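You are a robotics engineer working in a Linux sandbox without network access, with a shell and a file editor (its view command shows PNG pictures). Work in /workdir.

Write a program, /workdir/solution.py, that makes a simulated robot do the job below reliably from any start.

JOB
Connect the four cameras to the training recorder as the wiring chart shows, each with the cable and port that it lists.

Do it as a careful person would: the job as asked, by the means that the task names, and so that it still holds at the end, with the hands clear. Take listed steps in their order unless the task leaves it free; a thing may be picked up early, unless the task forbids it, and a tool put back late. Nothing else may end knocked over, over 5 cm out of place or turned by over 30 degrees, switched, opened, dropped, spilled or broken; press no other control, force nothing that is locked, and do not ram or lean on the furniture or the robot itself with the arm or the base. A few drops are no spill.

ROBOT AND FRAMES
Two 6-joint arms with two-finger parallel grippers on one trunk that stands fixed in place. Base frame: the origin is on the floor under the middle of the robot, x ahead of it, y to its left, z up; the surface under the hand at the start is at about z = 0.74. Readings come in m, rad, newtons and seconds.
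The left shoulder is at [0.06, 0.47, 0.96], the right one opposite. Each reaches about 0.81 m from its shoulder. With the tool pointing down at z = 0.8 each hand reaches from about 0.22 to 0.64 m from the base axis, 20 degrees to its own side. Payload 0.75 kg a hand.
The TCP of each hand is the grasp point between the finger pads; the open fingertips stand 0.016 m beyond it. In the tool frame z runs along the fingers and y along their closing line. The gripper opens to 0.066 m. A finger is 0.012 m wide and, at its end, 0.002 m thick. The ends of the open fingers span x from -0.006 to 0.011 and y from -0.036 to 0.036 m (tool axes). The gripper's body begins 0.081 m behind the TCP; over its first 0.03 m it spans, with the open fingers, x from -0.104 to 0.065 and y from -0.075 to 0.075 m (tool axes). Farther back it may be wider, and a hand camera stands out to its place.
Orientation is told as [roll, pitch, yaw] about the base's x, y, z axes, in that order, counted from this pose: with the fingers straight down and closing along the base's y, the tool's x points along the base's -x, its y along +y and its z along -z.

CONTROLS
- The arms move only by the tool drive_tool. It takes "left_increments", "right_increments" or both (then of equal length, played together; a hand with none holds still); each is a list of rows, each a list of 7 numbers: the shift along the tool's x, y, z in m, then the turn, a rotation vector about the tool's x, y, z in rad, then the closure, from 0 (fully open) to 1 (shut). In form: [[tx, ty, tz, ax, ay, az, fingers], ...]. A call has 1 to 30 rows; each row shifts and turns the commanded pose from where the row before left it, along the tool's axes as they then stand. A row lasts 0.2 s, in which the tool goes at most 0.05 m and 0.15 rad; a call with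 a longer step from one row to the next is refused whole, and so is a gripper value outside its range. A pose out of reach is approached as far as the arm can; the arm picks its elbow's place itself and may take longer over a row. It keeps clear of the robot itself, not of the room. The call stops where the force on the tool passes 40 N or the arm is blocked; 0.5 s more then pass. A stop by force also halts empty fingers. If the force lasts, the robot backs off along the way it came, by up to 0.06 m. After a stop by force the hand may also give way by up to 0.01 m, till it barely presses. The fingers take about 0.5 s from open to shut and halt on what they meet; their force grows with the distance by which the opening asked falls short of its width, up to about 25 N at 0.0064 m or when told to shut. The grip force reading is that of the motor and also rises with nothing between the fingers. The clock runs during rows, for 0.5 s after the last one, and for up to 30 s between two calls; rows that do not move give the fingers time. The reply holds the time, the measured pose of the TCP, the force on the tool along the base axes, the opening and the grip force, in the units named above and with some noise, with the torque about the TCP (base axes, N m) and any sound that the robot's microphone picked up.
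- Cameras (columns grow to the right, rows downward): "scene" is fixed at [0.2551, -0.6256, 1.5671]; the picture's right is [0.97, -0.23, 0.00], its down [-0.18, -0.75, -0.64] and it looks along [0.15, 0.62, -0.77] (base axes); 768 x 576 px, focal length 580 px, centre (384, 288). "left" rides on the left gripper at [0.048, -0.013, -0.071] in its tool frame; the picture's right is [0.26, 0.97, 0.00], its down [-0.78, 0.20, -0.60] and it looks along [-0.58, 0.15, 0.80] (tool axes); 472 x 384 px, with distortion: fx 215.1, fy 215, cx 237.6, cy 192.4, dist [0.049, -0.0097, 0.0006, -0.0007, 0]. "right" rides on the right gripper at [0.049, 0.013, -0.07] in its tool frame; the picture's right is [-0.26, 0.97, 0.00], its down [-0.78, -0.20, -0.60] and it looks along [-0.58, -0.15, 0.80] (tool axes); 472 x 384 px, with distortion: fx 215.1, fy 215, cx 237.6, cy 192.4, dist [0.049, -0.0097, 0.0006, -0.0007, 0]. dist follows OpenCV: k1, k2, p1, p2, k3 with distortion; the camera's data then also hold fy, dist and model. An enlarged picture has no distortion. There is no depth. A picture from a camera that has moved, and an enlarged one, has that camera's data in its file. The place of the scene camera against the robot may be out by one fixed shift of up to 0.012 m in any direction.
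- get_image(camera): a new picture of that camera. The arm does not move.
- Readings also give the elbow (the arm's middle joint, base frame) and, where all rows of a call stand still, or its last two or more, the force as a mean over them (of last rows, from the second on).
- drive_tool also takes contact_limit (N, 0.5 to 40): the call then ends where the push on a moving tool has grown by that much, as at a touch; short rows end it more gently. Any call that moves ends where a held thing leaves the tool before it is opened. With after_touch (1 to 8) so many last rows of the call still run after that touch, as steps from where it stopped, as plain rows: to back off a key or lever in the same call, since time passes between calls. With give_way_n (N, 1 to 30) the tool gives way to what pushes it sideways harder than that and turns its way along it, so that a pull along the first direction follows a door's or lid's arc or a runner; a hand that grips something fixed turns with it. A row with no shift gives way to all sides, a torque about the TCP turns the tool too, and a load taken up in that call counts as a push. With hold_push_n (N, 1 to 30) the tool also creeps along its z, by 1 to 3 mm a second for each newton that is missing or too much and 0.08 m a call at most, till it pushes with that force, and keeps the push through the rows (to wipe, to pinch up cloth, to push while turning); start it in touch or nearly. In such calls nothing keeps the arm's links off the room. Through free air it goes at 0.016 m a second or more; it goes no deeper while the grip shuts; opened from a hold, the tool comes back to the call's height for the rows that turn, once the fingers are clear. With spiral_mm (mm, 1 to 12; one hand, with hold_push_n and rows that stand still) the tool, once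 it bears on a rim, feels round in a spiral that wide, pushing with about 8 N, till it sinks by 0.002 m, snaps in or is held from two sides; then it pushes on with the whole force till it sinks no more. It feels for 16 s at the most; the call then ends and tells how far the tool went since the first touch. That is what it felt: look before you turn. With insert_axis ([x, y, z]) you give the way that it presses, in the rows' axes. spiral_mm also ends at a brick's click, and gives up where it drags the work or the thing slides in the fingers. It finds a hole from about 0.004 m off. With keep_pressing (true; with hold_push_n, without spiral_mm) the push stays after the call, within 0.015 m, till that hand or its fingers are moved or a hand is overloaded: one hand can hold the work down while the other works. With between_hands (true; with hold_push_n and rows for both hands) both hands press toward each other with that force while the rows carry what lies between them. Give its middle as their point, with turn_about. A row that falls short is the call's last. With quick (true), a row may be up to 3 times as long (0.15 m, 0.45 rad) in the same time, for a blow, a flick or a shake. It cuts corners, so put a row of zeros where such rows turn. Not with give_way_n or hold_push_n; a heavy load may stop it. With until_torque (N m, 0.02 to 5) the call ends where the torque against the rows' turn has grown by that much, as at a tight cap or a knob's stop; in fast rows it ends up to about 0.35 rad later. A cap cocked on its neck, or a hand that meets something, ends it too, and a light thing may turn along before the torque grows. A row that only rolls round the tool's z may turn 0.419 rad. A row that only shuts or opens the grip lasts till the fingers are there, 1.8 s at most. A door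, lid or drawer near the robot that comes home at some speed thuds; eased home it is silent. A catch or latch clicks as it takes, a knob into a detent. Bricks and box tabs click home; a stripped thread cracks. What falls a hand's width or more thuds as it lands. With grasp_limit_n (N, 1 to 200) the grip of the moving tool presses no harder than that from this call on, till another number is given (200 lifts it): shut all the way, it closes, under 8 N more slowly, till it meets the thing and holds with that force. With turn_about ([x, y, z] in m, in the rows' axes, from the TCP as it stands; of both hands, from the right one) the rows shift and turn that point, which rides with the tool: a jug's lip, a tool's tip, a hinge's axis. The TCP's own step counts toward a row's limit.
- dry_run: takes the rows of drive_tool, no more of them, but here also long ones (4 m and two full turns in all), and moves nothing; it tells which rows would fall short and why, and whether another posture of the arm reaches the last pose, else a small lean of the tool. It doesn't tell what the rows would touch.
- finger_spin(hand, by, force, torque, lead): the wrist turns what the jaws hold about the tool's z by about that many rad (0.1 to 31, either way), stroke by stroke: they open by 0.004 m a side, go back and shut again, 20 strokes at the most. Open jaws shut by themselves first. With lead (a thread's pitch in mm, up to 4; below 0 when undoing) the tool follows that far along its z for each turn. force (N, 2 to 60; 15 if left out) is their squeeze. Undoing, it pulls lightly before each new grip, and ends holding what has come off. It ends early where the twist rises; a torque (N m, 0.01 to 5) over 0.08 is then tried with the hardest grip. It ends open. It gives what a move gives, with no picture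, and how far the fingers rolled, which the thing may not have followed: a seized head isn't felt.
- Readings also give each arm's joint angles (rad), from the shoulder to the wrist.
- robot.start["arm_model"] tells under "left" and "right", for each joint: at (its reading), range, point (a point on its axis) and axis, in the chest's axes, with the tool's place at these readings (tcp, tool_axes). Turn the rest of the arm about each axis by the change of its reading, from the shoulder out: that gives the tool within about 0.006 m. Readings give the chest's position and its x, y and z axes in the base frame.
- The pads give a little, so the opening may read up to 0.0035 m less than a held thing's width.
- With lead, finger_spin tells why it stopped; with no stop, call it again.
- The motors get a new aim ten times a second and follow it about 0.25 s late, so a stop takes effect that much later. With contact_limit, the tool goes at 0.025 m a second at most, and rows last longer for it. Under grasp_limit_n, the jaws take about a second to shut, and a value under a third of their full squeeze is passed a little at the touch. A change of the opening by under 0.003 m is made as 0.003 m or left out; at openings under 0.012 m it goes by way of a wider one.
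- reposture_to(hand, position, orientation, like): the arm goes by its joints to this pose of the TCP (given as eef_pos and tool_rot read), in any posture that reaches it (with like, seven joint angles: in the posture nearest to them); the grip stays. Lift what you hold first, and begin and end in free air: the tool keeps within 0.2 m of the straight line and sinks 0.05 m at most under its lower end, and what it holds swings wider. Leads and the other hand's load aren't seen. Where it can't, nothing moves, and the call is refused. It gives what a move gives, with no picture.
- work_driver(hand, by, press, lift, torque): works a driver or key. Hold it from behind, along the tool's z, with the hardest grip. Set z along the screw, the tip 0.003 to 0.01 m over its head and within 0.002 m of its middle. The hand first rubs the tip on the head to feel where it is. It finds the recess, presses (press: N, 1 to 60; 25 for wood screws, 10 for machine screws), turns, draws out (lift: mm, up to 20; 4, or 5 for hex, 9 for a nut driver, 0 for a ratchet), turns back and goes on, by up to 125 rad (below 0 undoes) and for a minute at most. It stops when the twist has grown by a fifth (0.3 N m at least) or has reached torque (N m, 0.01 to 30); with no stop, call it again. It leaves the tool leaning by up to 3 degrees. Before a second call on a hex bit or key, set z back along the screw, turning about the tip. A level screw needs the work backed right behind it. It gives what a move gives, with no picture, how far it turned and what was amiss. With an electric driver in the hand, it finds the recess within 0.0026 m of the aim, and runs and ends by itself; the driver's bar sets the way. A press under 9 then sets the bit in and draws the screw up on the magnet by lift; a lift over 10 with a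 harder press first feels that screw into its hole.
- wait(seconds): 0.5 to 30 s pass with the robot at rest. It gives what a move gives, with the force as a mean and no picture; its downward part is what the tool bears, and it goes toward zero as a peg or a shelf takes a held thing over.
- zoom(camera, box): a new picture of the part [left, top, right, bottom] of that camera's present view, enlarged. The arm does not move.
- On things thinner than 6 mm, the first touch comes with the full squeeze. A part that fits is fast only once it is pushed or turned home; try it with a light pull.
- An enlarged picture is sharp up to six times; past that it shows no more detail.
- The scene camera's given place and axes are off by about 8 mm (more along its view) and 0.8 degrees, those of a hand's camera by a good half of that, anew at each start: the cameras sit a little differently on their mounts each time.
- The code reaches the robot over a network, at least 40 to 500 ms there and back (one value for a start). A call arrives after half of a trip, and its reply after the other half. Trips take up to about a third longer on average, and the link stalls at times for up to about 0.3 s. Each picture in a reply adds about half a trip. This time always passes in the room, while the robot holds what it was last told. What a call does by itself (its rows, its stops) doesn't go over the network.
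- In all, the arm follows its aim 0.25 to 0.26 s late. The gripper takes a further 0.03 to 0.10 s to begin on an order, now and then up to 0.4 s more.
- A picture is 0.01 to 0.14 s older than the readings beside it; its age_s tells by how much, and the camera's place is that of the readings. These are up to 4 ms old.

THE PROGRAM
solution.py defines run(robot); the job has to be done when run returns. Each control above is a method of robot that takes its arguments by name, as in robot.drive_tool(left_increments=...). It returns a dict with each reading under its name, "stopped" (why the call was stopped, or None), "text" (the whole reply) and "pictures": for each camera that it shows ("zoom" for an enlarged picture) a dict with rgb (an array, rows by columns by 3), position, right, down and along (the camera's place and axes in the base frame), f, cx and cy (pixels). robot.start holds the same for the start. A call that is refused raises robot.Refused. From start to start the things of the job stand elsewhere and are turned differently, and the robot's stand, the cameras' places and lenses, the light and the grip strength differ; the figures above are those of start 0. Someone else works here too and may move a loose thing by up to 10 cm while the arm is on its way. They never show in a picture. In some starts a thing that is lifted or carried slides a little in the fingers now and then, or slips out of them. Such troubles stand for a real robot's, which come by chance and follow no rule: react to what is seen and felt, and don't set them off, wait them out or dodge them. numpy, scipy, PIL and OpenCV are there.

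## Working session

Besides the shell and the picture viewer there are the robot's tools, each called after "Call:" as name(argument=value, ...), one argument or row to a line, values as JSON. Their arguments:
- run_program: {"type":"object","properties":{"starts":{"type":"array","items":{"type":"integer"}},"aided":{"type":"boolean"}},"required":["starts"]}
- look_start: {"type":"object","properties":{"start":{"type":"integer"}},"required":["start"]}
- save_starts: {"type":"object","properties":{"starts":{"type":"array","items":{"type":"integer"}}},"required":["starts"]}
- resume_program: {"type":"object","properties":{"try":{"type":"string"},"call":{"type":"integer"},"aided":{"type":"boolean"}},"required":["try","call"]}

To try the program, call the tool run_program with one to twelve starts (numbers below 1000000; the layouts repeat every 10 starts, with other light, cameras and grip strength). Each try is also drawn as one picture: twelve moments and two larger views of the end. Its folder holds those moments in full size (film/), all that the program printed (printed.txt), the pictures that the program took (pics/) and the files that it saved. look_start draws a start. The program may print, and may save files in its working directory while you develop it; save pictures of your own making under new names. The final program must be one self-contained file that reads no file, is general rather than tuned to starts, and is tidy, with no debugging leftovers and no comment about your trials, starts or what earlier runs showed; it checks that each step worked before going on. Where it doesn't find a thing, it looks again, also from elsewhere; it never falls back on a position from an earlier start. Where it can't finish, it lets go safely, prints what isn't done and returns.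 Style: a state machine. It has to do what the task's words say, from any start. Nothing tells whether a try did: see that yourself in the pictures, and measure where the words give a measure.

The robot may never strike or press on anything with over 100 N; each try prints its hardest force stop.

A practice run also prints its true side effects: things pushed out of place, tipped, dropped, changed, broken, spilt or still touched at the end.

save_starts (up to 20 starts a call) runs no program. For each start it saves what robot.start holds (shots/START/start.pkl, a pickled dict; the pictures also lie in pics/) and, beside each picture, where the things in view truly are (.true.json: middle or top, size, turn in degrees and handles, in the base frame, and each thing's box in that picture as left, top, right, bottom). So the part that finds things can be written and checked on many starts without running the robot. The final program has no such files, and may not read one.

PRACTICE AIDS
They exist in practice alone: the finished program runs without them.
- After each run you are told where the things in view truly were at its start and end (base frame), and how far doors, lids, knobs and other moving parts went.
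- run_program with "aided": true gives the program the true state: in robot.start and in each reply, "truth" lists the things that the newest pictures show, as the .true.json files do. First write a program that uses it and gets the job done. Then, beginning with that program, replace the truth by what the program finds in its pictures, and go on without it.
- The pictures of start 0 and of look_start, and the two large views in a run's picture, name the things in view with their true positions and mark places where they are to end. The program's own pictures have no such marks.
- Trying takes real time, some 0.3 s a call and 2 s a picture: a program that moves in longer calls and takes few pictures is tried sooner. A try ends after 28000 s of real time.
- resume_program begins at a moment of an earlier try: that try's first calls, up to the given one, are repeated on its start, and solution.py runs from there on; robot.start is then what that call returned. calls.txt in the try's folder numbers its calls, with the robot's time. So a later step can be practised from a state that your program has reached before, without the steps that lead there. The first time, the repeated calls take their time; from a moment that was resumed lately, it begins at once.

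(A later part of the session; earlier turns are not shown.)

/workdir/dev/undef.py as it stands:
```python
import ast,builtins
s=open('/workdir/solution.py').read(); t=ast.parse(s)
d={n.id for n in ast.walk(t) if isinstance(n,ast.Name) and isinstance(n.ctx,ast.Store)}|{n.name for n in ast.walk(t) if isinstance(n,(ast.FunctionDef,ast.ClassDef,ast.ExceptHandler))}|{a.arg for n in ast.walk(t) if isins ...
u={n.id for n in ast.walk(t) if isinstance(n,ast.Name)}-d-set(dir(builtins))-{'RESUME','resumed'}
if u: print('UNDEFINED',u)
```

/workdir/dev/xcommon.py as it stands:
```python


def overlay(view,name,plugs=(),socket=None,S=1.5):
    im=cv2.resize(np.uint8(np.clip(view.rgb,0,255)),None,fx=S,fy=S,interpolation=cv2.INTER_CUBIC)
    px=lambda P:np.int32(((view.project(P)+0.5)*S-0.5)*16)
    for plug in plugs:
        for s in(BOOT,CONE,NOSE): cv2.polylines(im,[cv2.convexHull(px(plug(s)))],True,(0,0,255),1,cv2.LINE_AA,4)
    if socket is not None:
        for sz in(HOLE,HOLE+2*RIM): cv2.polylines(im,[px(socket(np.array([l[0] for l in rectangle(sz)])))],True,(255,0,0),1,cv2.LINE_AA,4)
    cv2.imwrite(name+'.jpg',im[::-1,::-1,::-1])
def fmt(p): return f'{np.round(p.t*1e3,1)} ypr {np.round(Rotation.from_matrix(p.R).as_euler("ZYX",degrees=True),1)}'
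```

```bash
cd /workdir; python3 dev/brief.py 061 | cut -c1-130; python3 dev/story.py 061_start229 0 700 3 520
```

```text
== 061_start214
 order ['red','green','purple','orange'] [['purple','green']]
71 Gc R (32,0,0) r [.413 -.05 ] 72 g l >(304.-26.793.2)
95 Pc R (25,0,0) r [.282 -.073] 96 g l >(339.3-59.689.4)
122 Rc L (21,0,0) d21 [.29 .046] -112 g l e HOME
163 Gc R (25,0,0) r [.3 -.03] 96 g l >(31.8.9.)
187 Gc L (21,0,0) d21 [.309 .079] 88 g
200 Gc L (21,0,0) d21 [.309 .076] 88 g l e HOME
239 Pc R (25,0,0) d25 [.326 -.054] 88 g l e HOME
281 Oc L (21,0,0) r [.386 .152] -108 g l >(35.-10.-9.)
304 Oc R (21,15,0) d21 [.367 -.073] -88 g l >(33.-18.-75.)
327 Oc R (21,0,-9) d21 [.348 -.134] -92 g l RG >(349.2-134.-94.4) g l RG >(354.8-131.-91.7) g l e HOME
401 Op L (32,15,0) d32 [.453 .059] -48 g l e HOME
438 tug Gp L 5 (8,0,0) [.45 .019] -24. w.0048 >(41.-6.-45.) !stop
459 Gp L (32,15,0) d32 [.452 -.069] -36 g l e HOME
497 Rp L (21,0,0) d21 [.312 .275] -56 g l e HOME
538 Pp R (25,15,9) r [.246 -.133] 76 g l >(37..3.)
563 Pp L (25,-15,0) d25 [.359 .007] 48 g l e HOME
== 061_start221
 order ['purple','red','orange','green'] [['green','purple']]
73 Gc R (25,0,0) r [.284 .015] 96 g l >(396.21.372.6)
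95 Pc R (25,15,0) r [.233 -.118] 116 g l >(307.5-99.879.1)
117 Gc R (25,0,0) r [.396 .015] 68 g l >(27.438.394.9)
144 Pc R (21,0,0) d21 [.299 -.098] 88 g l e HOME
189 Rc L (21,0,0) d21 [.255 .145] -92 g l e HOME
227 Oc L (21,0,0) r [.299 .076] -56 g l >(41.-8.-6.)
250 Oc R (25,0,0) d25 [.406 -.078] -52 g l e HOME
288 Gc R (25,0,0) r [.273 .035] 96 g l >(33.12.75.)
312 Gc L (21,-30,0) d21 [.316 .062] 112 g l RG >(315.485.281.4) g l RG >(315.292.484.4) g l >(39.18.9.)
365 Gc L (25,0,0) d25 [.383 .178] 92 g l e HOME
404 tug Op R 12 (8,0,0) [.534 -.154] -64. w.0034 >(41.-16.-6.)
426 tug Op R 3 (8,0,0) [.486 -.127] -16. w.0037 >(41.-6..)
447 Op R (25,0,0) d25 [.445 -.106] -16 g l e HOME
485 tug Gp L 5 (8,0,-12) [.436 .276] 6. w.004 >(33.28.75.)
506 Gp L (25,0,0) d25 [.32 .273] 84 g l e HOME
== 061_start223
 order ['red','green','purple','orange'] [['orange','red'],['purple','green']]
66 Rc L (25,0,0) r [.273 .036] -92 g l >(396.349.6-67.3)
89 Oc L (25,0,0) r [.401 .096] -64 g l >(339.262.4-77.2)
116 Pc R (25,0,9) r [.242 -.07 ] 96 g l >(40.1-91.467.6)
144 Rc L (21,0,0) d21 [.395 .054] -64 g l e HOME
184 Gc L (25,-30,-9) d25 [.367 -.022] 72 g l e HOME
223 Pc R (25,0,0) d25 [.419 -.1 ] 8 g l e HOME
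262 Oc L (25,0,0) r [.339 .07 ] -80 g l >(39.-10.-75.)
287 Oc R (25,0,0) d25 [.39 -.098] -72 g l e HOME
324 Op R (25,0,17) d25 [.458 .081] 0 g l e HOME
363 Rp L (40,-30,-9) d40 [.242 .074] -68 g !short !short !short !short l !short !short !short !short !short
391 Rp L (32,-15,-9) d32 [.254 .062] -72 g l e HOME
432 Pp L (8,15,9) d25 [.25 .028] 72 g l RG >(323.8118.473.8) g l e HOME
489 tug Gp R 1 (8,0,0) [.306 -.216] -88. w.0036 >(35.-14.-75.)
511 Gp L (25,0,0) d25 [.353 -.129] -68 g l e HOME
== 061_start224
 order ['red','green','purple','orange'] [['purple','green']]
71 Gc R (25,-15,0) r [.412 -.05 ] 76 g l >(304.2-26.893.5)
94 Pc R (25,0,0) r [.283 -.073] 96 g l >(34.1-6.189.6)
121 Rc L (21,0,0) d21 [.292 .049] -112 g l e HOME
161 Gc R (25,0,0) r [.299 -.029] 96 g l >(31.8.9.)
185 Gc L (21,0,0) d21 [.308 .078] 88 g l e HOME
224 Pc R (25,0,0) d25 [.335 -.062] 88 g l e HOME
263 Oc L (21,0,0) r [.388 .156] -108 g l >(35.-10.-9.)
286 Oc R (21,0,9) d21 [.378 -.069] -84
289 Oc R (25,54,-9) d25 [.38 -.064] -83 g l e HOME
329 Gp L (25,0,0) d25 [.45 .019] -24 g l e not home [1.8 -.6 -.5] e HOME
384 Rp L (25,-15,0) d25 [.312 .273] -56 g l e HOME
426 Pp R (17,0,17) r [.249 -.136] 72 g l >(31.2.6.)
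450 Pp L (17,0,0) d17 [.305 .023] 64 g l e HOME
496 tug Op L 22 (8,0,0) [.458 .143] 88. w.0024 >(37.36.75.)
== 061_start229
 order ['red','purple','orange','green'] [['orange','red']]
86 Rc L (25,-30,-9) r [.232 .144] -96 g l >(342.7147.-7.5)
110 Oc L (25,0,0) r [.39 .096] -68 g l >(312.161.6-8.6)
136 Rc L (21,0,0) d21 [.342 .145] -64 g l e HOME
174 Pc R (21,0,0) d21 [.35 -.017] 80 g l e HOME
213 Oc L (25,0,0) r [.311 .068] -80 g l >(37.-6.-6.)
237 Oc R (25,0,0) d25 [.368 -.061] -60 g l e HOME
276 Gc R (25,-15,0) r [.38 -.132] 100 g l >(35.12.9.)
300 Gc L (25,0,0) d25 [.347 .121] 92 g l e HOME
344 Op R (32,0,0) d32 [.45 .088] 40 g !stop l >(41.10.45.)
371 Op R (32,0,0) d32 [.448 .099] 44 g l e HOME
412 Gp R (25,0,0) r [.419 -.154] -44 g l >(43.10.6.)
437 Gp L (25,-15,0) d25 [.459 .103] 44 g l e HOME
478 Pp R (25,0,0) r [.301 -.05 ] 64
481 tug Pp R 1 (8,0,0) [.3 -.046] 72. w.004 >(35.2.45.)
503 Pp L (21,0,0) d21 [.344 .029] 52 g l e HOME
== 061_start231
 order ['purple','red','orange','green'] [['green','purple']]
69 Gc R (25,0,0) r [.282 .015] 96 g l >(394.51.772.5)
93 Pc R (25,15,0) r [.231 -.118] 116 g l >(303.2-99.379.8)
116 Pc R (25,0,0) r [.299 -.098] 80 g l >(306.7-91.379.2)
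139 Pc R (25,0,0) r [.301 -.091] 80 g l >(307.4-85.179.4)
161 Gc R (25,0,0) r [.396 .028] 68 g l >(273.751.493.9)
188 Pc R (25,0,0) d25 [.3 -.083] 84 g l e HOME
232 Rc L (21,0,0) d21 [.253 .143] -92 g l e HOME
269 Oc L (25,0,0) r [.296 .076] -60 g l >(41.-8.-6.)
293 Oc R (25,0,0) d25 [.408 -.077] -52 g l e HOME
333 Gc L (21,-15,0) d21 [.276 .048] 92 g l RG >(29.658.779.3) g l RG >(292.469.884.8) g l e HOME
401 Op R (32,0,0) d32 [.454 -.164] -4 g l e HOME
439 tug Gp L 5 (8,0,-12) [.435 .276] 6. w.0043 >(41.14.45.)
460 Gp L (25,0,0) d25 [.442 .123] 24 g l e HOME
499 Rp L (32,-30,-17) d32 [.218 .196] -76 g l e HOME
== 061_start233
 order ['red','green','purple','orange'] [['orange','red'],['purple','green']]
66 Rc L (25,0,0) r [.271 .038] -92 g l >(393.25.4-67.7)
90 Oc L (25,0,0) r [.4 .096] -64 g l >(336.863.-77.5)
117 Pc R (25,0,9) r [.241 -.068] 96 g l >(40.1-9.367.4)
145 Rc L (21,0,0) d21 [.391 .056] -64 g l RG >(392.52.-65.) g l e HOME
201 Gc L (25,-30,-9) d25 [.365 -.021] 72 g l e HOME
241 Pc R (25,0,0) d25 [.418 -.098] 8 g l e HOME
281 Oc L (25,0,0) r [.334 .072] -80 g l >(35.-8.-75.) !stop
304 Oc R (25,30,9) d25 [.344 .004] -76 g l RG >(328.8-23.7-46.6) g l e HOME
359 Op R (25,30,9) d25 [.457 .066] -20 g l e HOME
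400 Gp R (25,0,0) r [.272 -.258] -84 g l >(41.2.3.)
423 Gp L (25,0,0) d25 [.422 .017] 0 g l !stop give up >(41.12.3.)
== 061_start239
 order ['red','purple','orange','green'] [['orange','red']]
84 Rc L (25,-15,-17) r [.23 .142] -96 g l >(341.3144.3-7.9)
109 Oc L (25,0,0) r [.388 .096] -68 g l >(305.461.8-81.8)
136 Rc L (21,0,0) d21 [.337 .142] -68 g l e HOME
174 Pc R (21,0,0) d21 [.349 -.018] 80 g l e HOME
216 Oc L (25,0,0) r [.303 .066] -80 g l >(35.-8.-75.)
240 Oc R (25,0,0) d25 [.35 -.082] -72 g l e HOME
279 Gc R (25,-15,0) r [.376 -.134] 104 g l >(37.12.9.)
304 Gc L (25,0,0) d25 [.364 .12 ] 92 g l e HOME
344 Op R (32,0,0) d32 [.446 .086] 40 g l RG >(42.489.44.6) g l e HOME
400 Gp R (25,0,0) r [.457 -.107] -24 g l >(43.8.45.) !stop
422 Gp L (32,0,0) d32 [.44 -.101] -32 g l RG >(414.8-117.7-46.8) g l e not home [4. -2.4 1.3] e not home [.2 -2.6 1.6] e !stop HOM
513 Pp R (25,0,0) r [.3 -.057] 64 g l >(33.4.6.)
538 Pp L (21,0,0) d21 [.329 .039] 64 g l e HOME
591 tug Rp L 7 (8,0,12) [.17 .435] 159.5 !stop w.0048 >(27.36.105.) !stop
```

View /tmp/m.png

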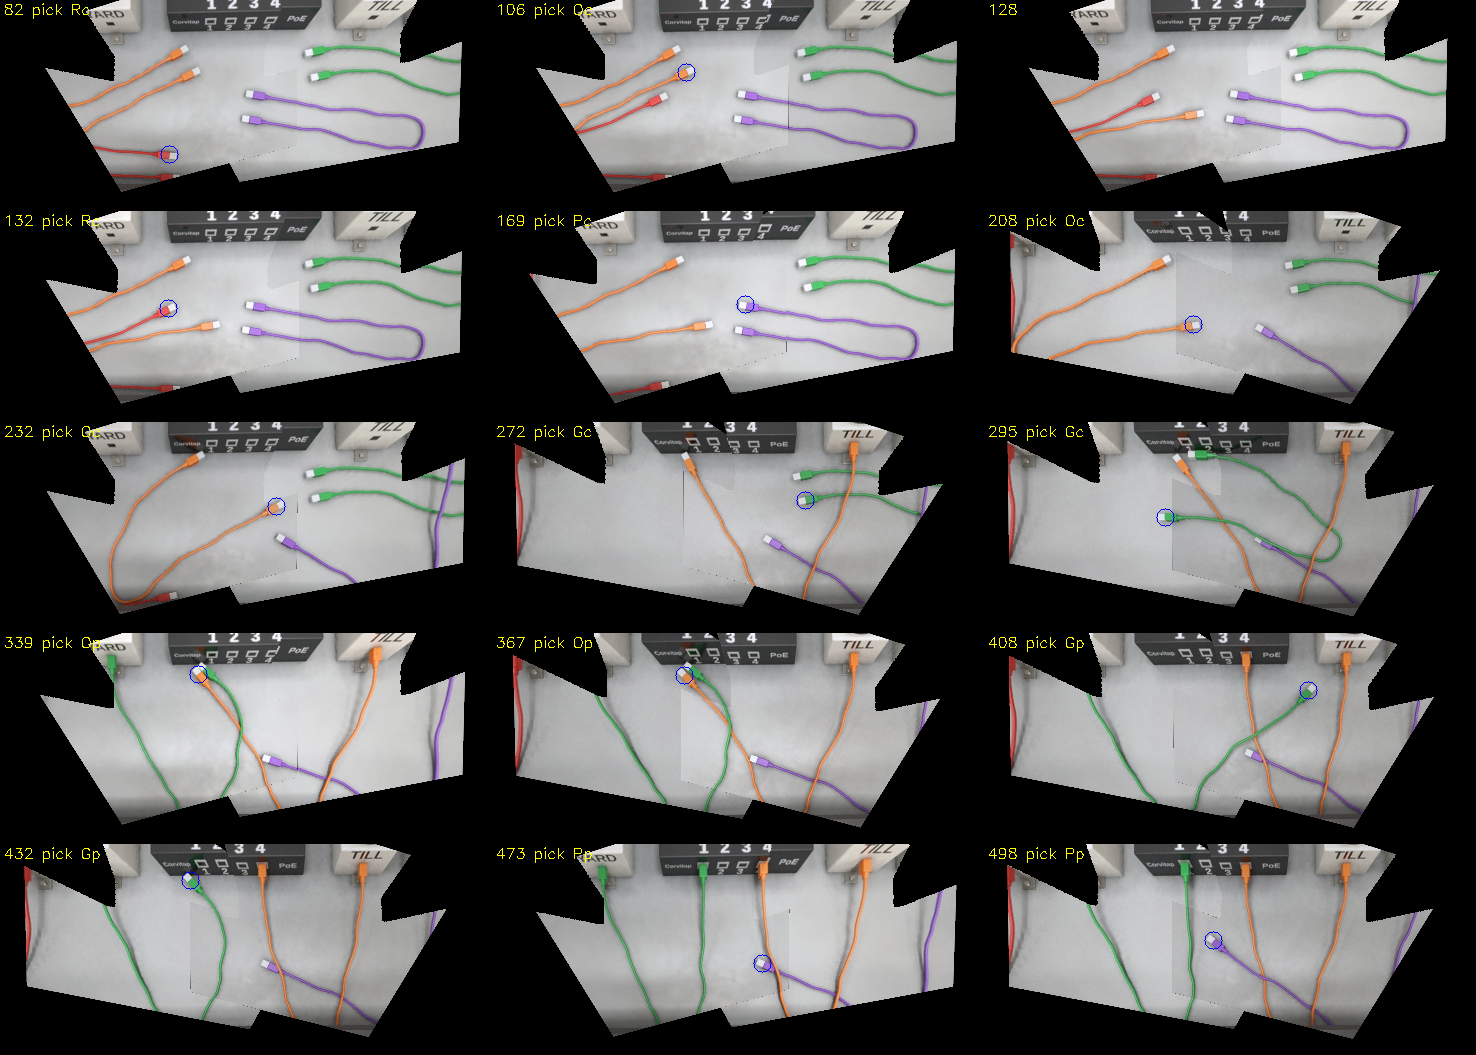

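```bash
cd /workdir && grep -h "hook \[\|goal" runs/061_start231/dbg.txt runs/061_start221/dbg.txt | cut -c1-150; f(){ awk -F'[][]' -v a=$2 -v b=$3 '$2>=a && $2<=b' runs/$1/dbg.txt | cut -c1-190; }; echo 223; f 061_start223 363 385; echo 233;  f 061_start233 423 444; echo 224; f 061_start224 484 520
```

```text
[68] hook ['green', 'purple'] [0.282 0.015] [ 0.231 -0.129] gap now wish best [  7.  -18.7   7.  -16.8]
[68] goal green [394.5  10.7 745.5] ypr [72.5  0.   0. ]
[93] hook ['green', 'purple'] [0.391 0.013] [ 0.231 -0.118] gap now wish best [  6.6 -37.    6.6 -15.8]
[93] goal purple [333.2 -99.3 745.5] ypr [79.8  0.   0. ]
[116] hook ['green', 'purple'] [0.394 0.017] [ 0.299 -0.098] gap now wish best [  6.3 -16.7  12.6   4.3]
[116] goal purple [336.7 -91.3 745.5] ypr [79.2  0.   0. ]
[139] hook ['green', 'purple'] [0.393 0.021] [ 0.301 -0.091] gap now wish best [  6.1 -15.7  12.2   5.1]
[139] goal purple [337.4 -85.1 745.5] ypr [79.4  0.   0. ]
[161] hook ['green', 'purple'] [0.396 0.028] [ 0.304 -0.084] gap now wish best [  5.9 -15.2  11.8   5.6]
[161] goal green [273.7  51.4 745.5] ypr [93.9  0.   0. ]
[72] hook ['green', 'purple'] [0.284 0.015] [ 0.232 -0.13 ] gap now wish best [  6.9 -18.8   6.9 -16.8]
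[72] goal green [396.2  10.3 745.5] ypr [72.6  0.   0. ]
[95] hook ['green', 'purple'] [0.397 0.013] [ 0.233 -0.118] gap now wish best [  6.5 -37.4   6.5 -16. ]
[95] goal purple [337.5 -99.8 745.5] ypr [79.1  0.   0. ]
[117] hook ['green', 'purple'] [0.396 0.015] [ 0.304 -0.101] gap now wish best [  6.4 -15.8  12.8   6.2]
[117] goal green [270.4  38.3 745.5] ypr [94.9  0.   0. ]
[140] hook ['green', 'purple'] [0.27  0.039] [ 0.297 -0.097] gap now wish best [ 6.3  4.4 12.5  4.4]
223
[363] ## pick the red cable's recorder port left (40, -30, -9) direct40 [0.242 0.074] -68 147.4
[365] hover [0]
[366] high 135 0.99 [246.9  69.1 748.7] ypr [-70.5  -1.1   0.4]
[366] -- choose t 565 cpu 43
[366] -- grasp t 565 cpu 43
[366] grasp the red cable's recorder port (40, -30, 0) [246.9  69.  748.4] ypr [-70.5   0.    0. ]
[368] lying 125 0.97 [245.8  68.4 747.6] ypr [-70.4  -1.3   0.4]
[368] opening 0.03376610514844888 0 0.0
[370] lying 157 0.98 [245.2  68.5 747.1] ypr [-70.4  -1.2   0.2]
[374]    [text] left hand out of reach, approached as far as the arm can: row 1 (row 1: the arm would meet the robot's body; short by 0.004 m and 0.0 rad)
[374] down [10.3 -3.8  6.4  9.9 25.9 11. ]
[375]    [text] left hand out of reach, approached as far as the arm can: row 1 (row 1: the arm would meet the robot's body; short by 0.023 m and 0.052 rad)
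[377]    [text] left hand out of reach, approached as far as the arm can: row 1 (row 1: the arm would meet the robot's body; short by 0.024 m and 0.052 rad)
[378]    [text] left hand out of reach, approached as far as the arm can: row 1 (row 1: the arm would meet the robot's body; short by 0.017 m and 0.035 rad)
[378] down again [ 9.7 -7.3  4.1 18.7 23.4  9.1]
[379] -- lift t 580 cpu 43
[379] width 0.0
[379] -- let_go t 580 cpu 43
[379] ## let go
[382]    [text] left hand out of reach, approached as far as the arm can: row 1 (row 1: the arm would meet the robot's body; short by 0.008 m and 0.035 rad)
[383]    [text] left hand out of reach, approached as far as the arm can: row 1 (row 1: the arm would meet the robot's body; short by 0.015 m and 0.017 rad)
[383] -- survey t 584 cpu 43
[384]    [text] left hand out of reach, approached as far as the arm can: row 1 (row 1: the arm would meet the robot's body; short by 0.018 m and 0.07 rad)
[385]    [text] left hand out of reach, approached as far as the arm can: row 1 (row 1: the arm would meet the robot's body; short by 0.015 m and 0.07 rad)
233
[423] ## pick the green cable's recorder port left (25, 0, 0) direct25 [0.422 0.017] 0 0.9
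[425] hover [0]
[426] high 113 0.84 [422.6  11.7 743.3] ypr [-2.5 -0.6  2.7]
[426] -- choose t 777 cpu 47
[426] -- grasp t 777 cpu 47
[426] grasp the green cable's recorder port (25, 0, 0) [422.6  11.7 742.9] ypr [-2.5  0.   0. ]
[428] lying 108 0.88 [422.2  11.4 744.7] ypr [-2.8 -0.   0.1]
[428] opening 0.025849999999999998 0 0.0
[430] lying 150 0.96 [421.9  11.3 745.2] ypr [-2.8  0.3 -0.3]
[432] down [ 0.1  0.9  0.9 -1.9 -0.3 -0. ]
[433] -- lift t 788 cpu 48
[433] width 0.013
[435] held 156 0.95 [ 0.4 -0.  -0.3] ypr [ 0.   0.3 -0. ] w 0.013
[435] -- carry t 790 cpu 48
[436]    [stopped] stopped in row 8 (left hand): the held thing left the tool; the commanded pose is now the measured one
[436] -- give_up t 794 cpu 48
[436] ## give up
[436] -- lay_down t 794 cpu 48
[436] ## lay down  [410.  120.  745.5] ypr [30.  0.  0.] mend 0
[438] -- let_go t 798 cpu 48
[438] ## let go
[442] -- survey t 805 cpu 48
[442] -- finish t 805 cpu 48
224
[484] shows the purple cable's recorder port 0.99 6678 100 1.0 [ 0.9  0.1 -0.1]
[484] -- survey t 767 cpu 53
[486] survey left 0 0.11 [('orange', 0.2, 0.459, 0.143, -80)]
[488] survey left 0 -0.11 []
[490] survey left -0.1 0 []
[492] survey left 0.08 0 []
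[494] survey left 0 0.34 [('orange', 5.2, 0.432, 0.305, 152)]
[496] survey left -0.1 0.25 [('orange', 0.3, 0.458, 0.143, -80)]
[496] -- tug t 782 cpu 55
[496] ## tug the orange cable's recorder port left 22 (8, 0, 0) [0.458 0.143] [403.5 243.  745.5] ypr [88.  0.  0.] 129.4
[504] tug width 0.0024 28.1 [ 0.  -0.6 -1.2  1.5  4.8  0. ]
[507] -- lay_down t 799 cpu 55
[507] ## lay down  [370.  360.  745.5] ypr [75.  0.  0.] mend 0
[509] -- let_go t 804 cpu 55
[509] ## let go
[513] -- survey t 810 cpu 55
[513] -- finish t 810 cpu 55
```

```bash
cd /workdir && python3 dev/story.py 061_start224 0 700 3 520; cp /tmp/m.png /tmp/a.png; ls runs/061_start224/film | tail -4; python3 -c "
import cv2,numpy as np,glob
a=cv2.imread('/tmp/a.png'); f=[cv2.imread(p) for p in sorted(glob.glob('/workdir/runs/061_start224/film/*'))[-2:]]
f=np.hstack([cv2.resize(x,(a.shape[1]//2,int(x.shape[0]*a.shape[1]/2/x.shape[1]))) for x in f]); cv2.imwrite('/tmp/m.png',np.vstack([a[:,:f.shape[1]],f]))"
```

```text
08_441s.png
09_607s.png
10_710s.png
11_815s.png
```

View /tmp/m.png

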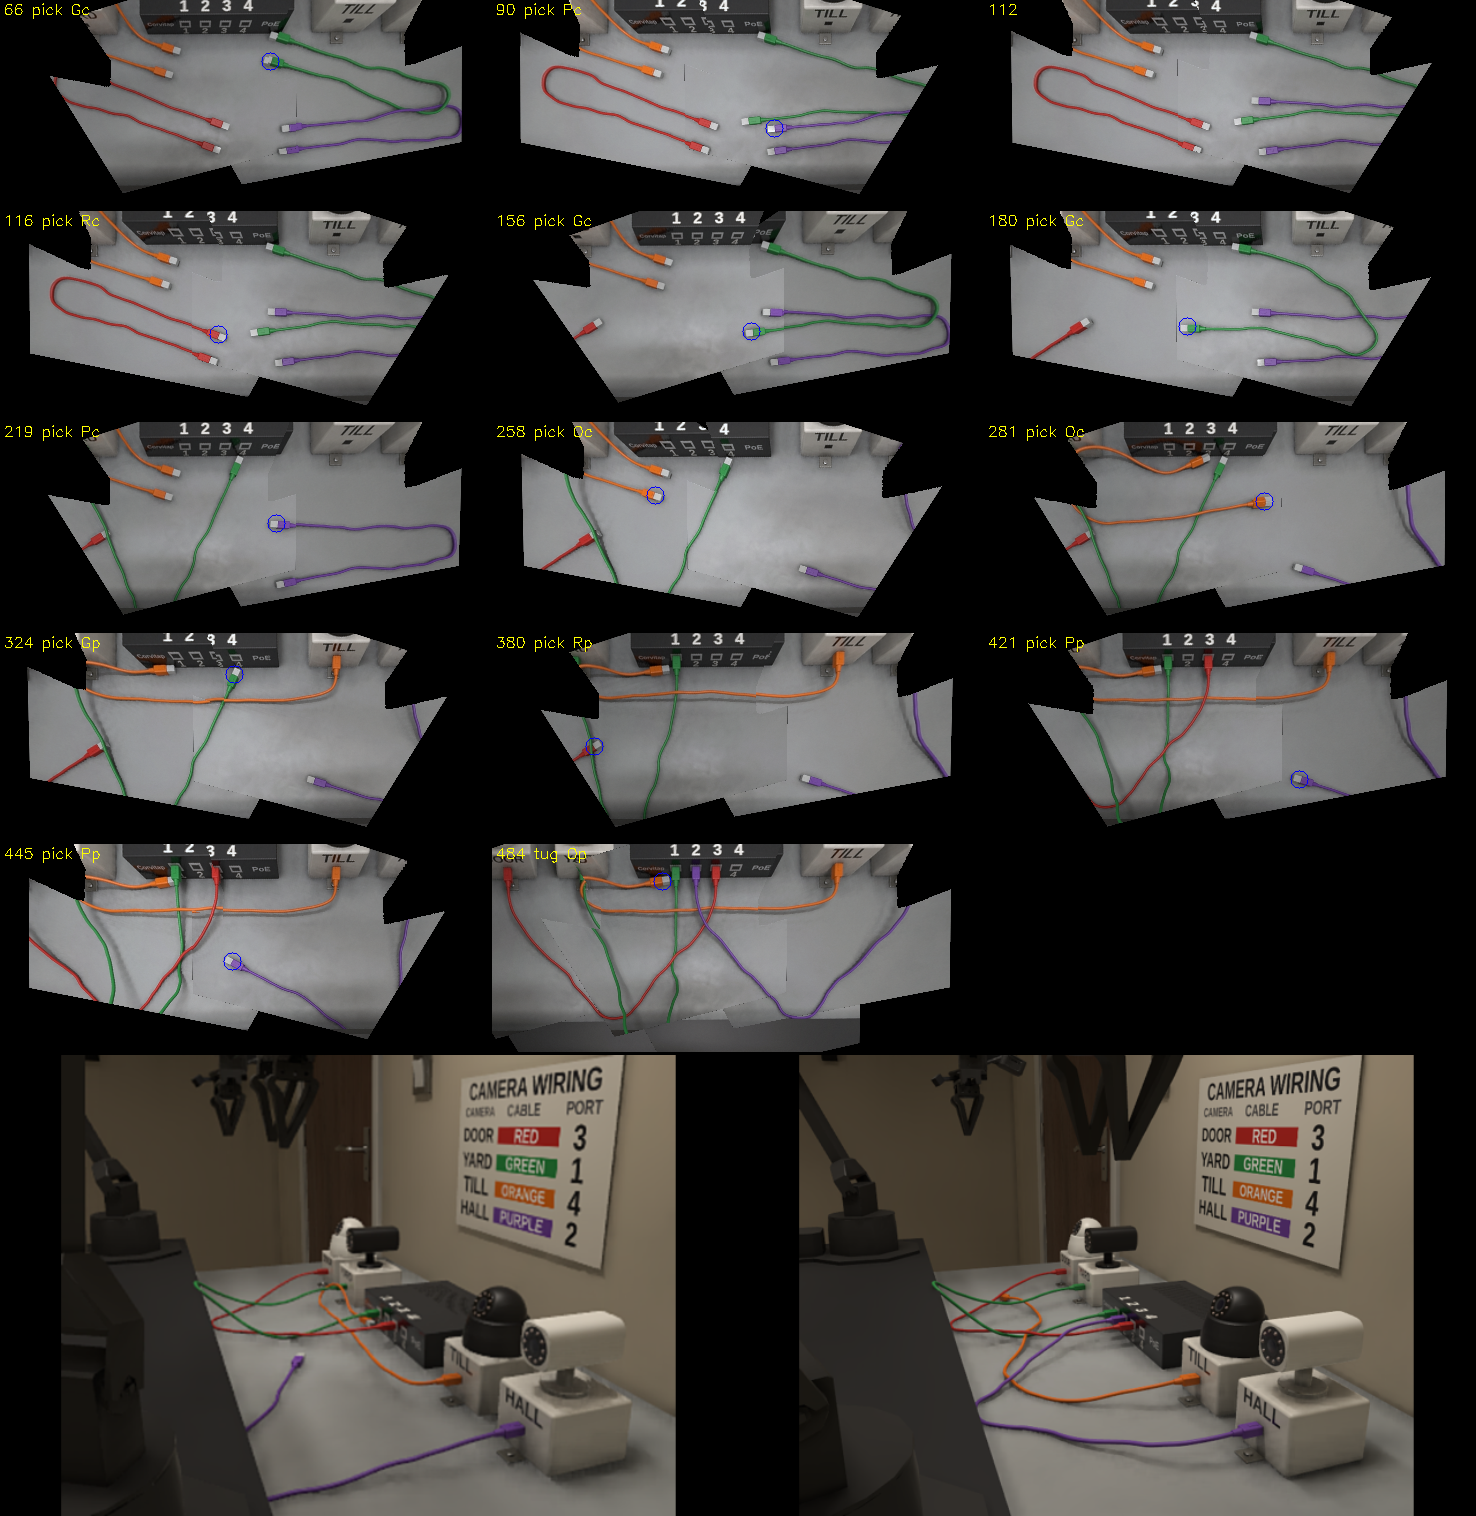

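```bash
cd /workdir; cp -r src dev/src_b061; wc -l src/*.py; cat dev/cap.py; cat dev/build.sh
```

```text
    97 src/10_geometry.py
   241 src/20_arm.py
   146 src/30_vision.py
   350 src/40_models.py
   237 src/50_hand.py
   389 src/55_plan.py
   734 src/60_job.py
  2194 total
TIME_CAP=800
import os,re
_m=re.search(r'start(\d+)',os.getcwd()); VARIANT=(int(_m[1])//1000 if _m else 0)
#!/bin/bash
# usage: build.sh [extra-files...]   (RESUME="('022_start0',120)" in the environment to resume)
cd /workdir; cat src/[1-6]*.py dev/xcommon.py "$@" dev/logwrap.py > solution.py
[ -n "$RESUME" ] && echo "RESUME=$RESUME" >> solution.py
python3 -m py_compile solution.py
python3 dev/undef.py
```

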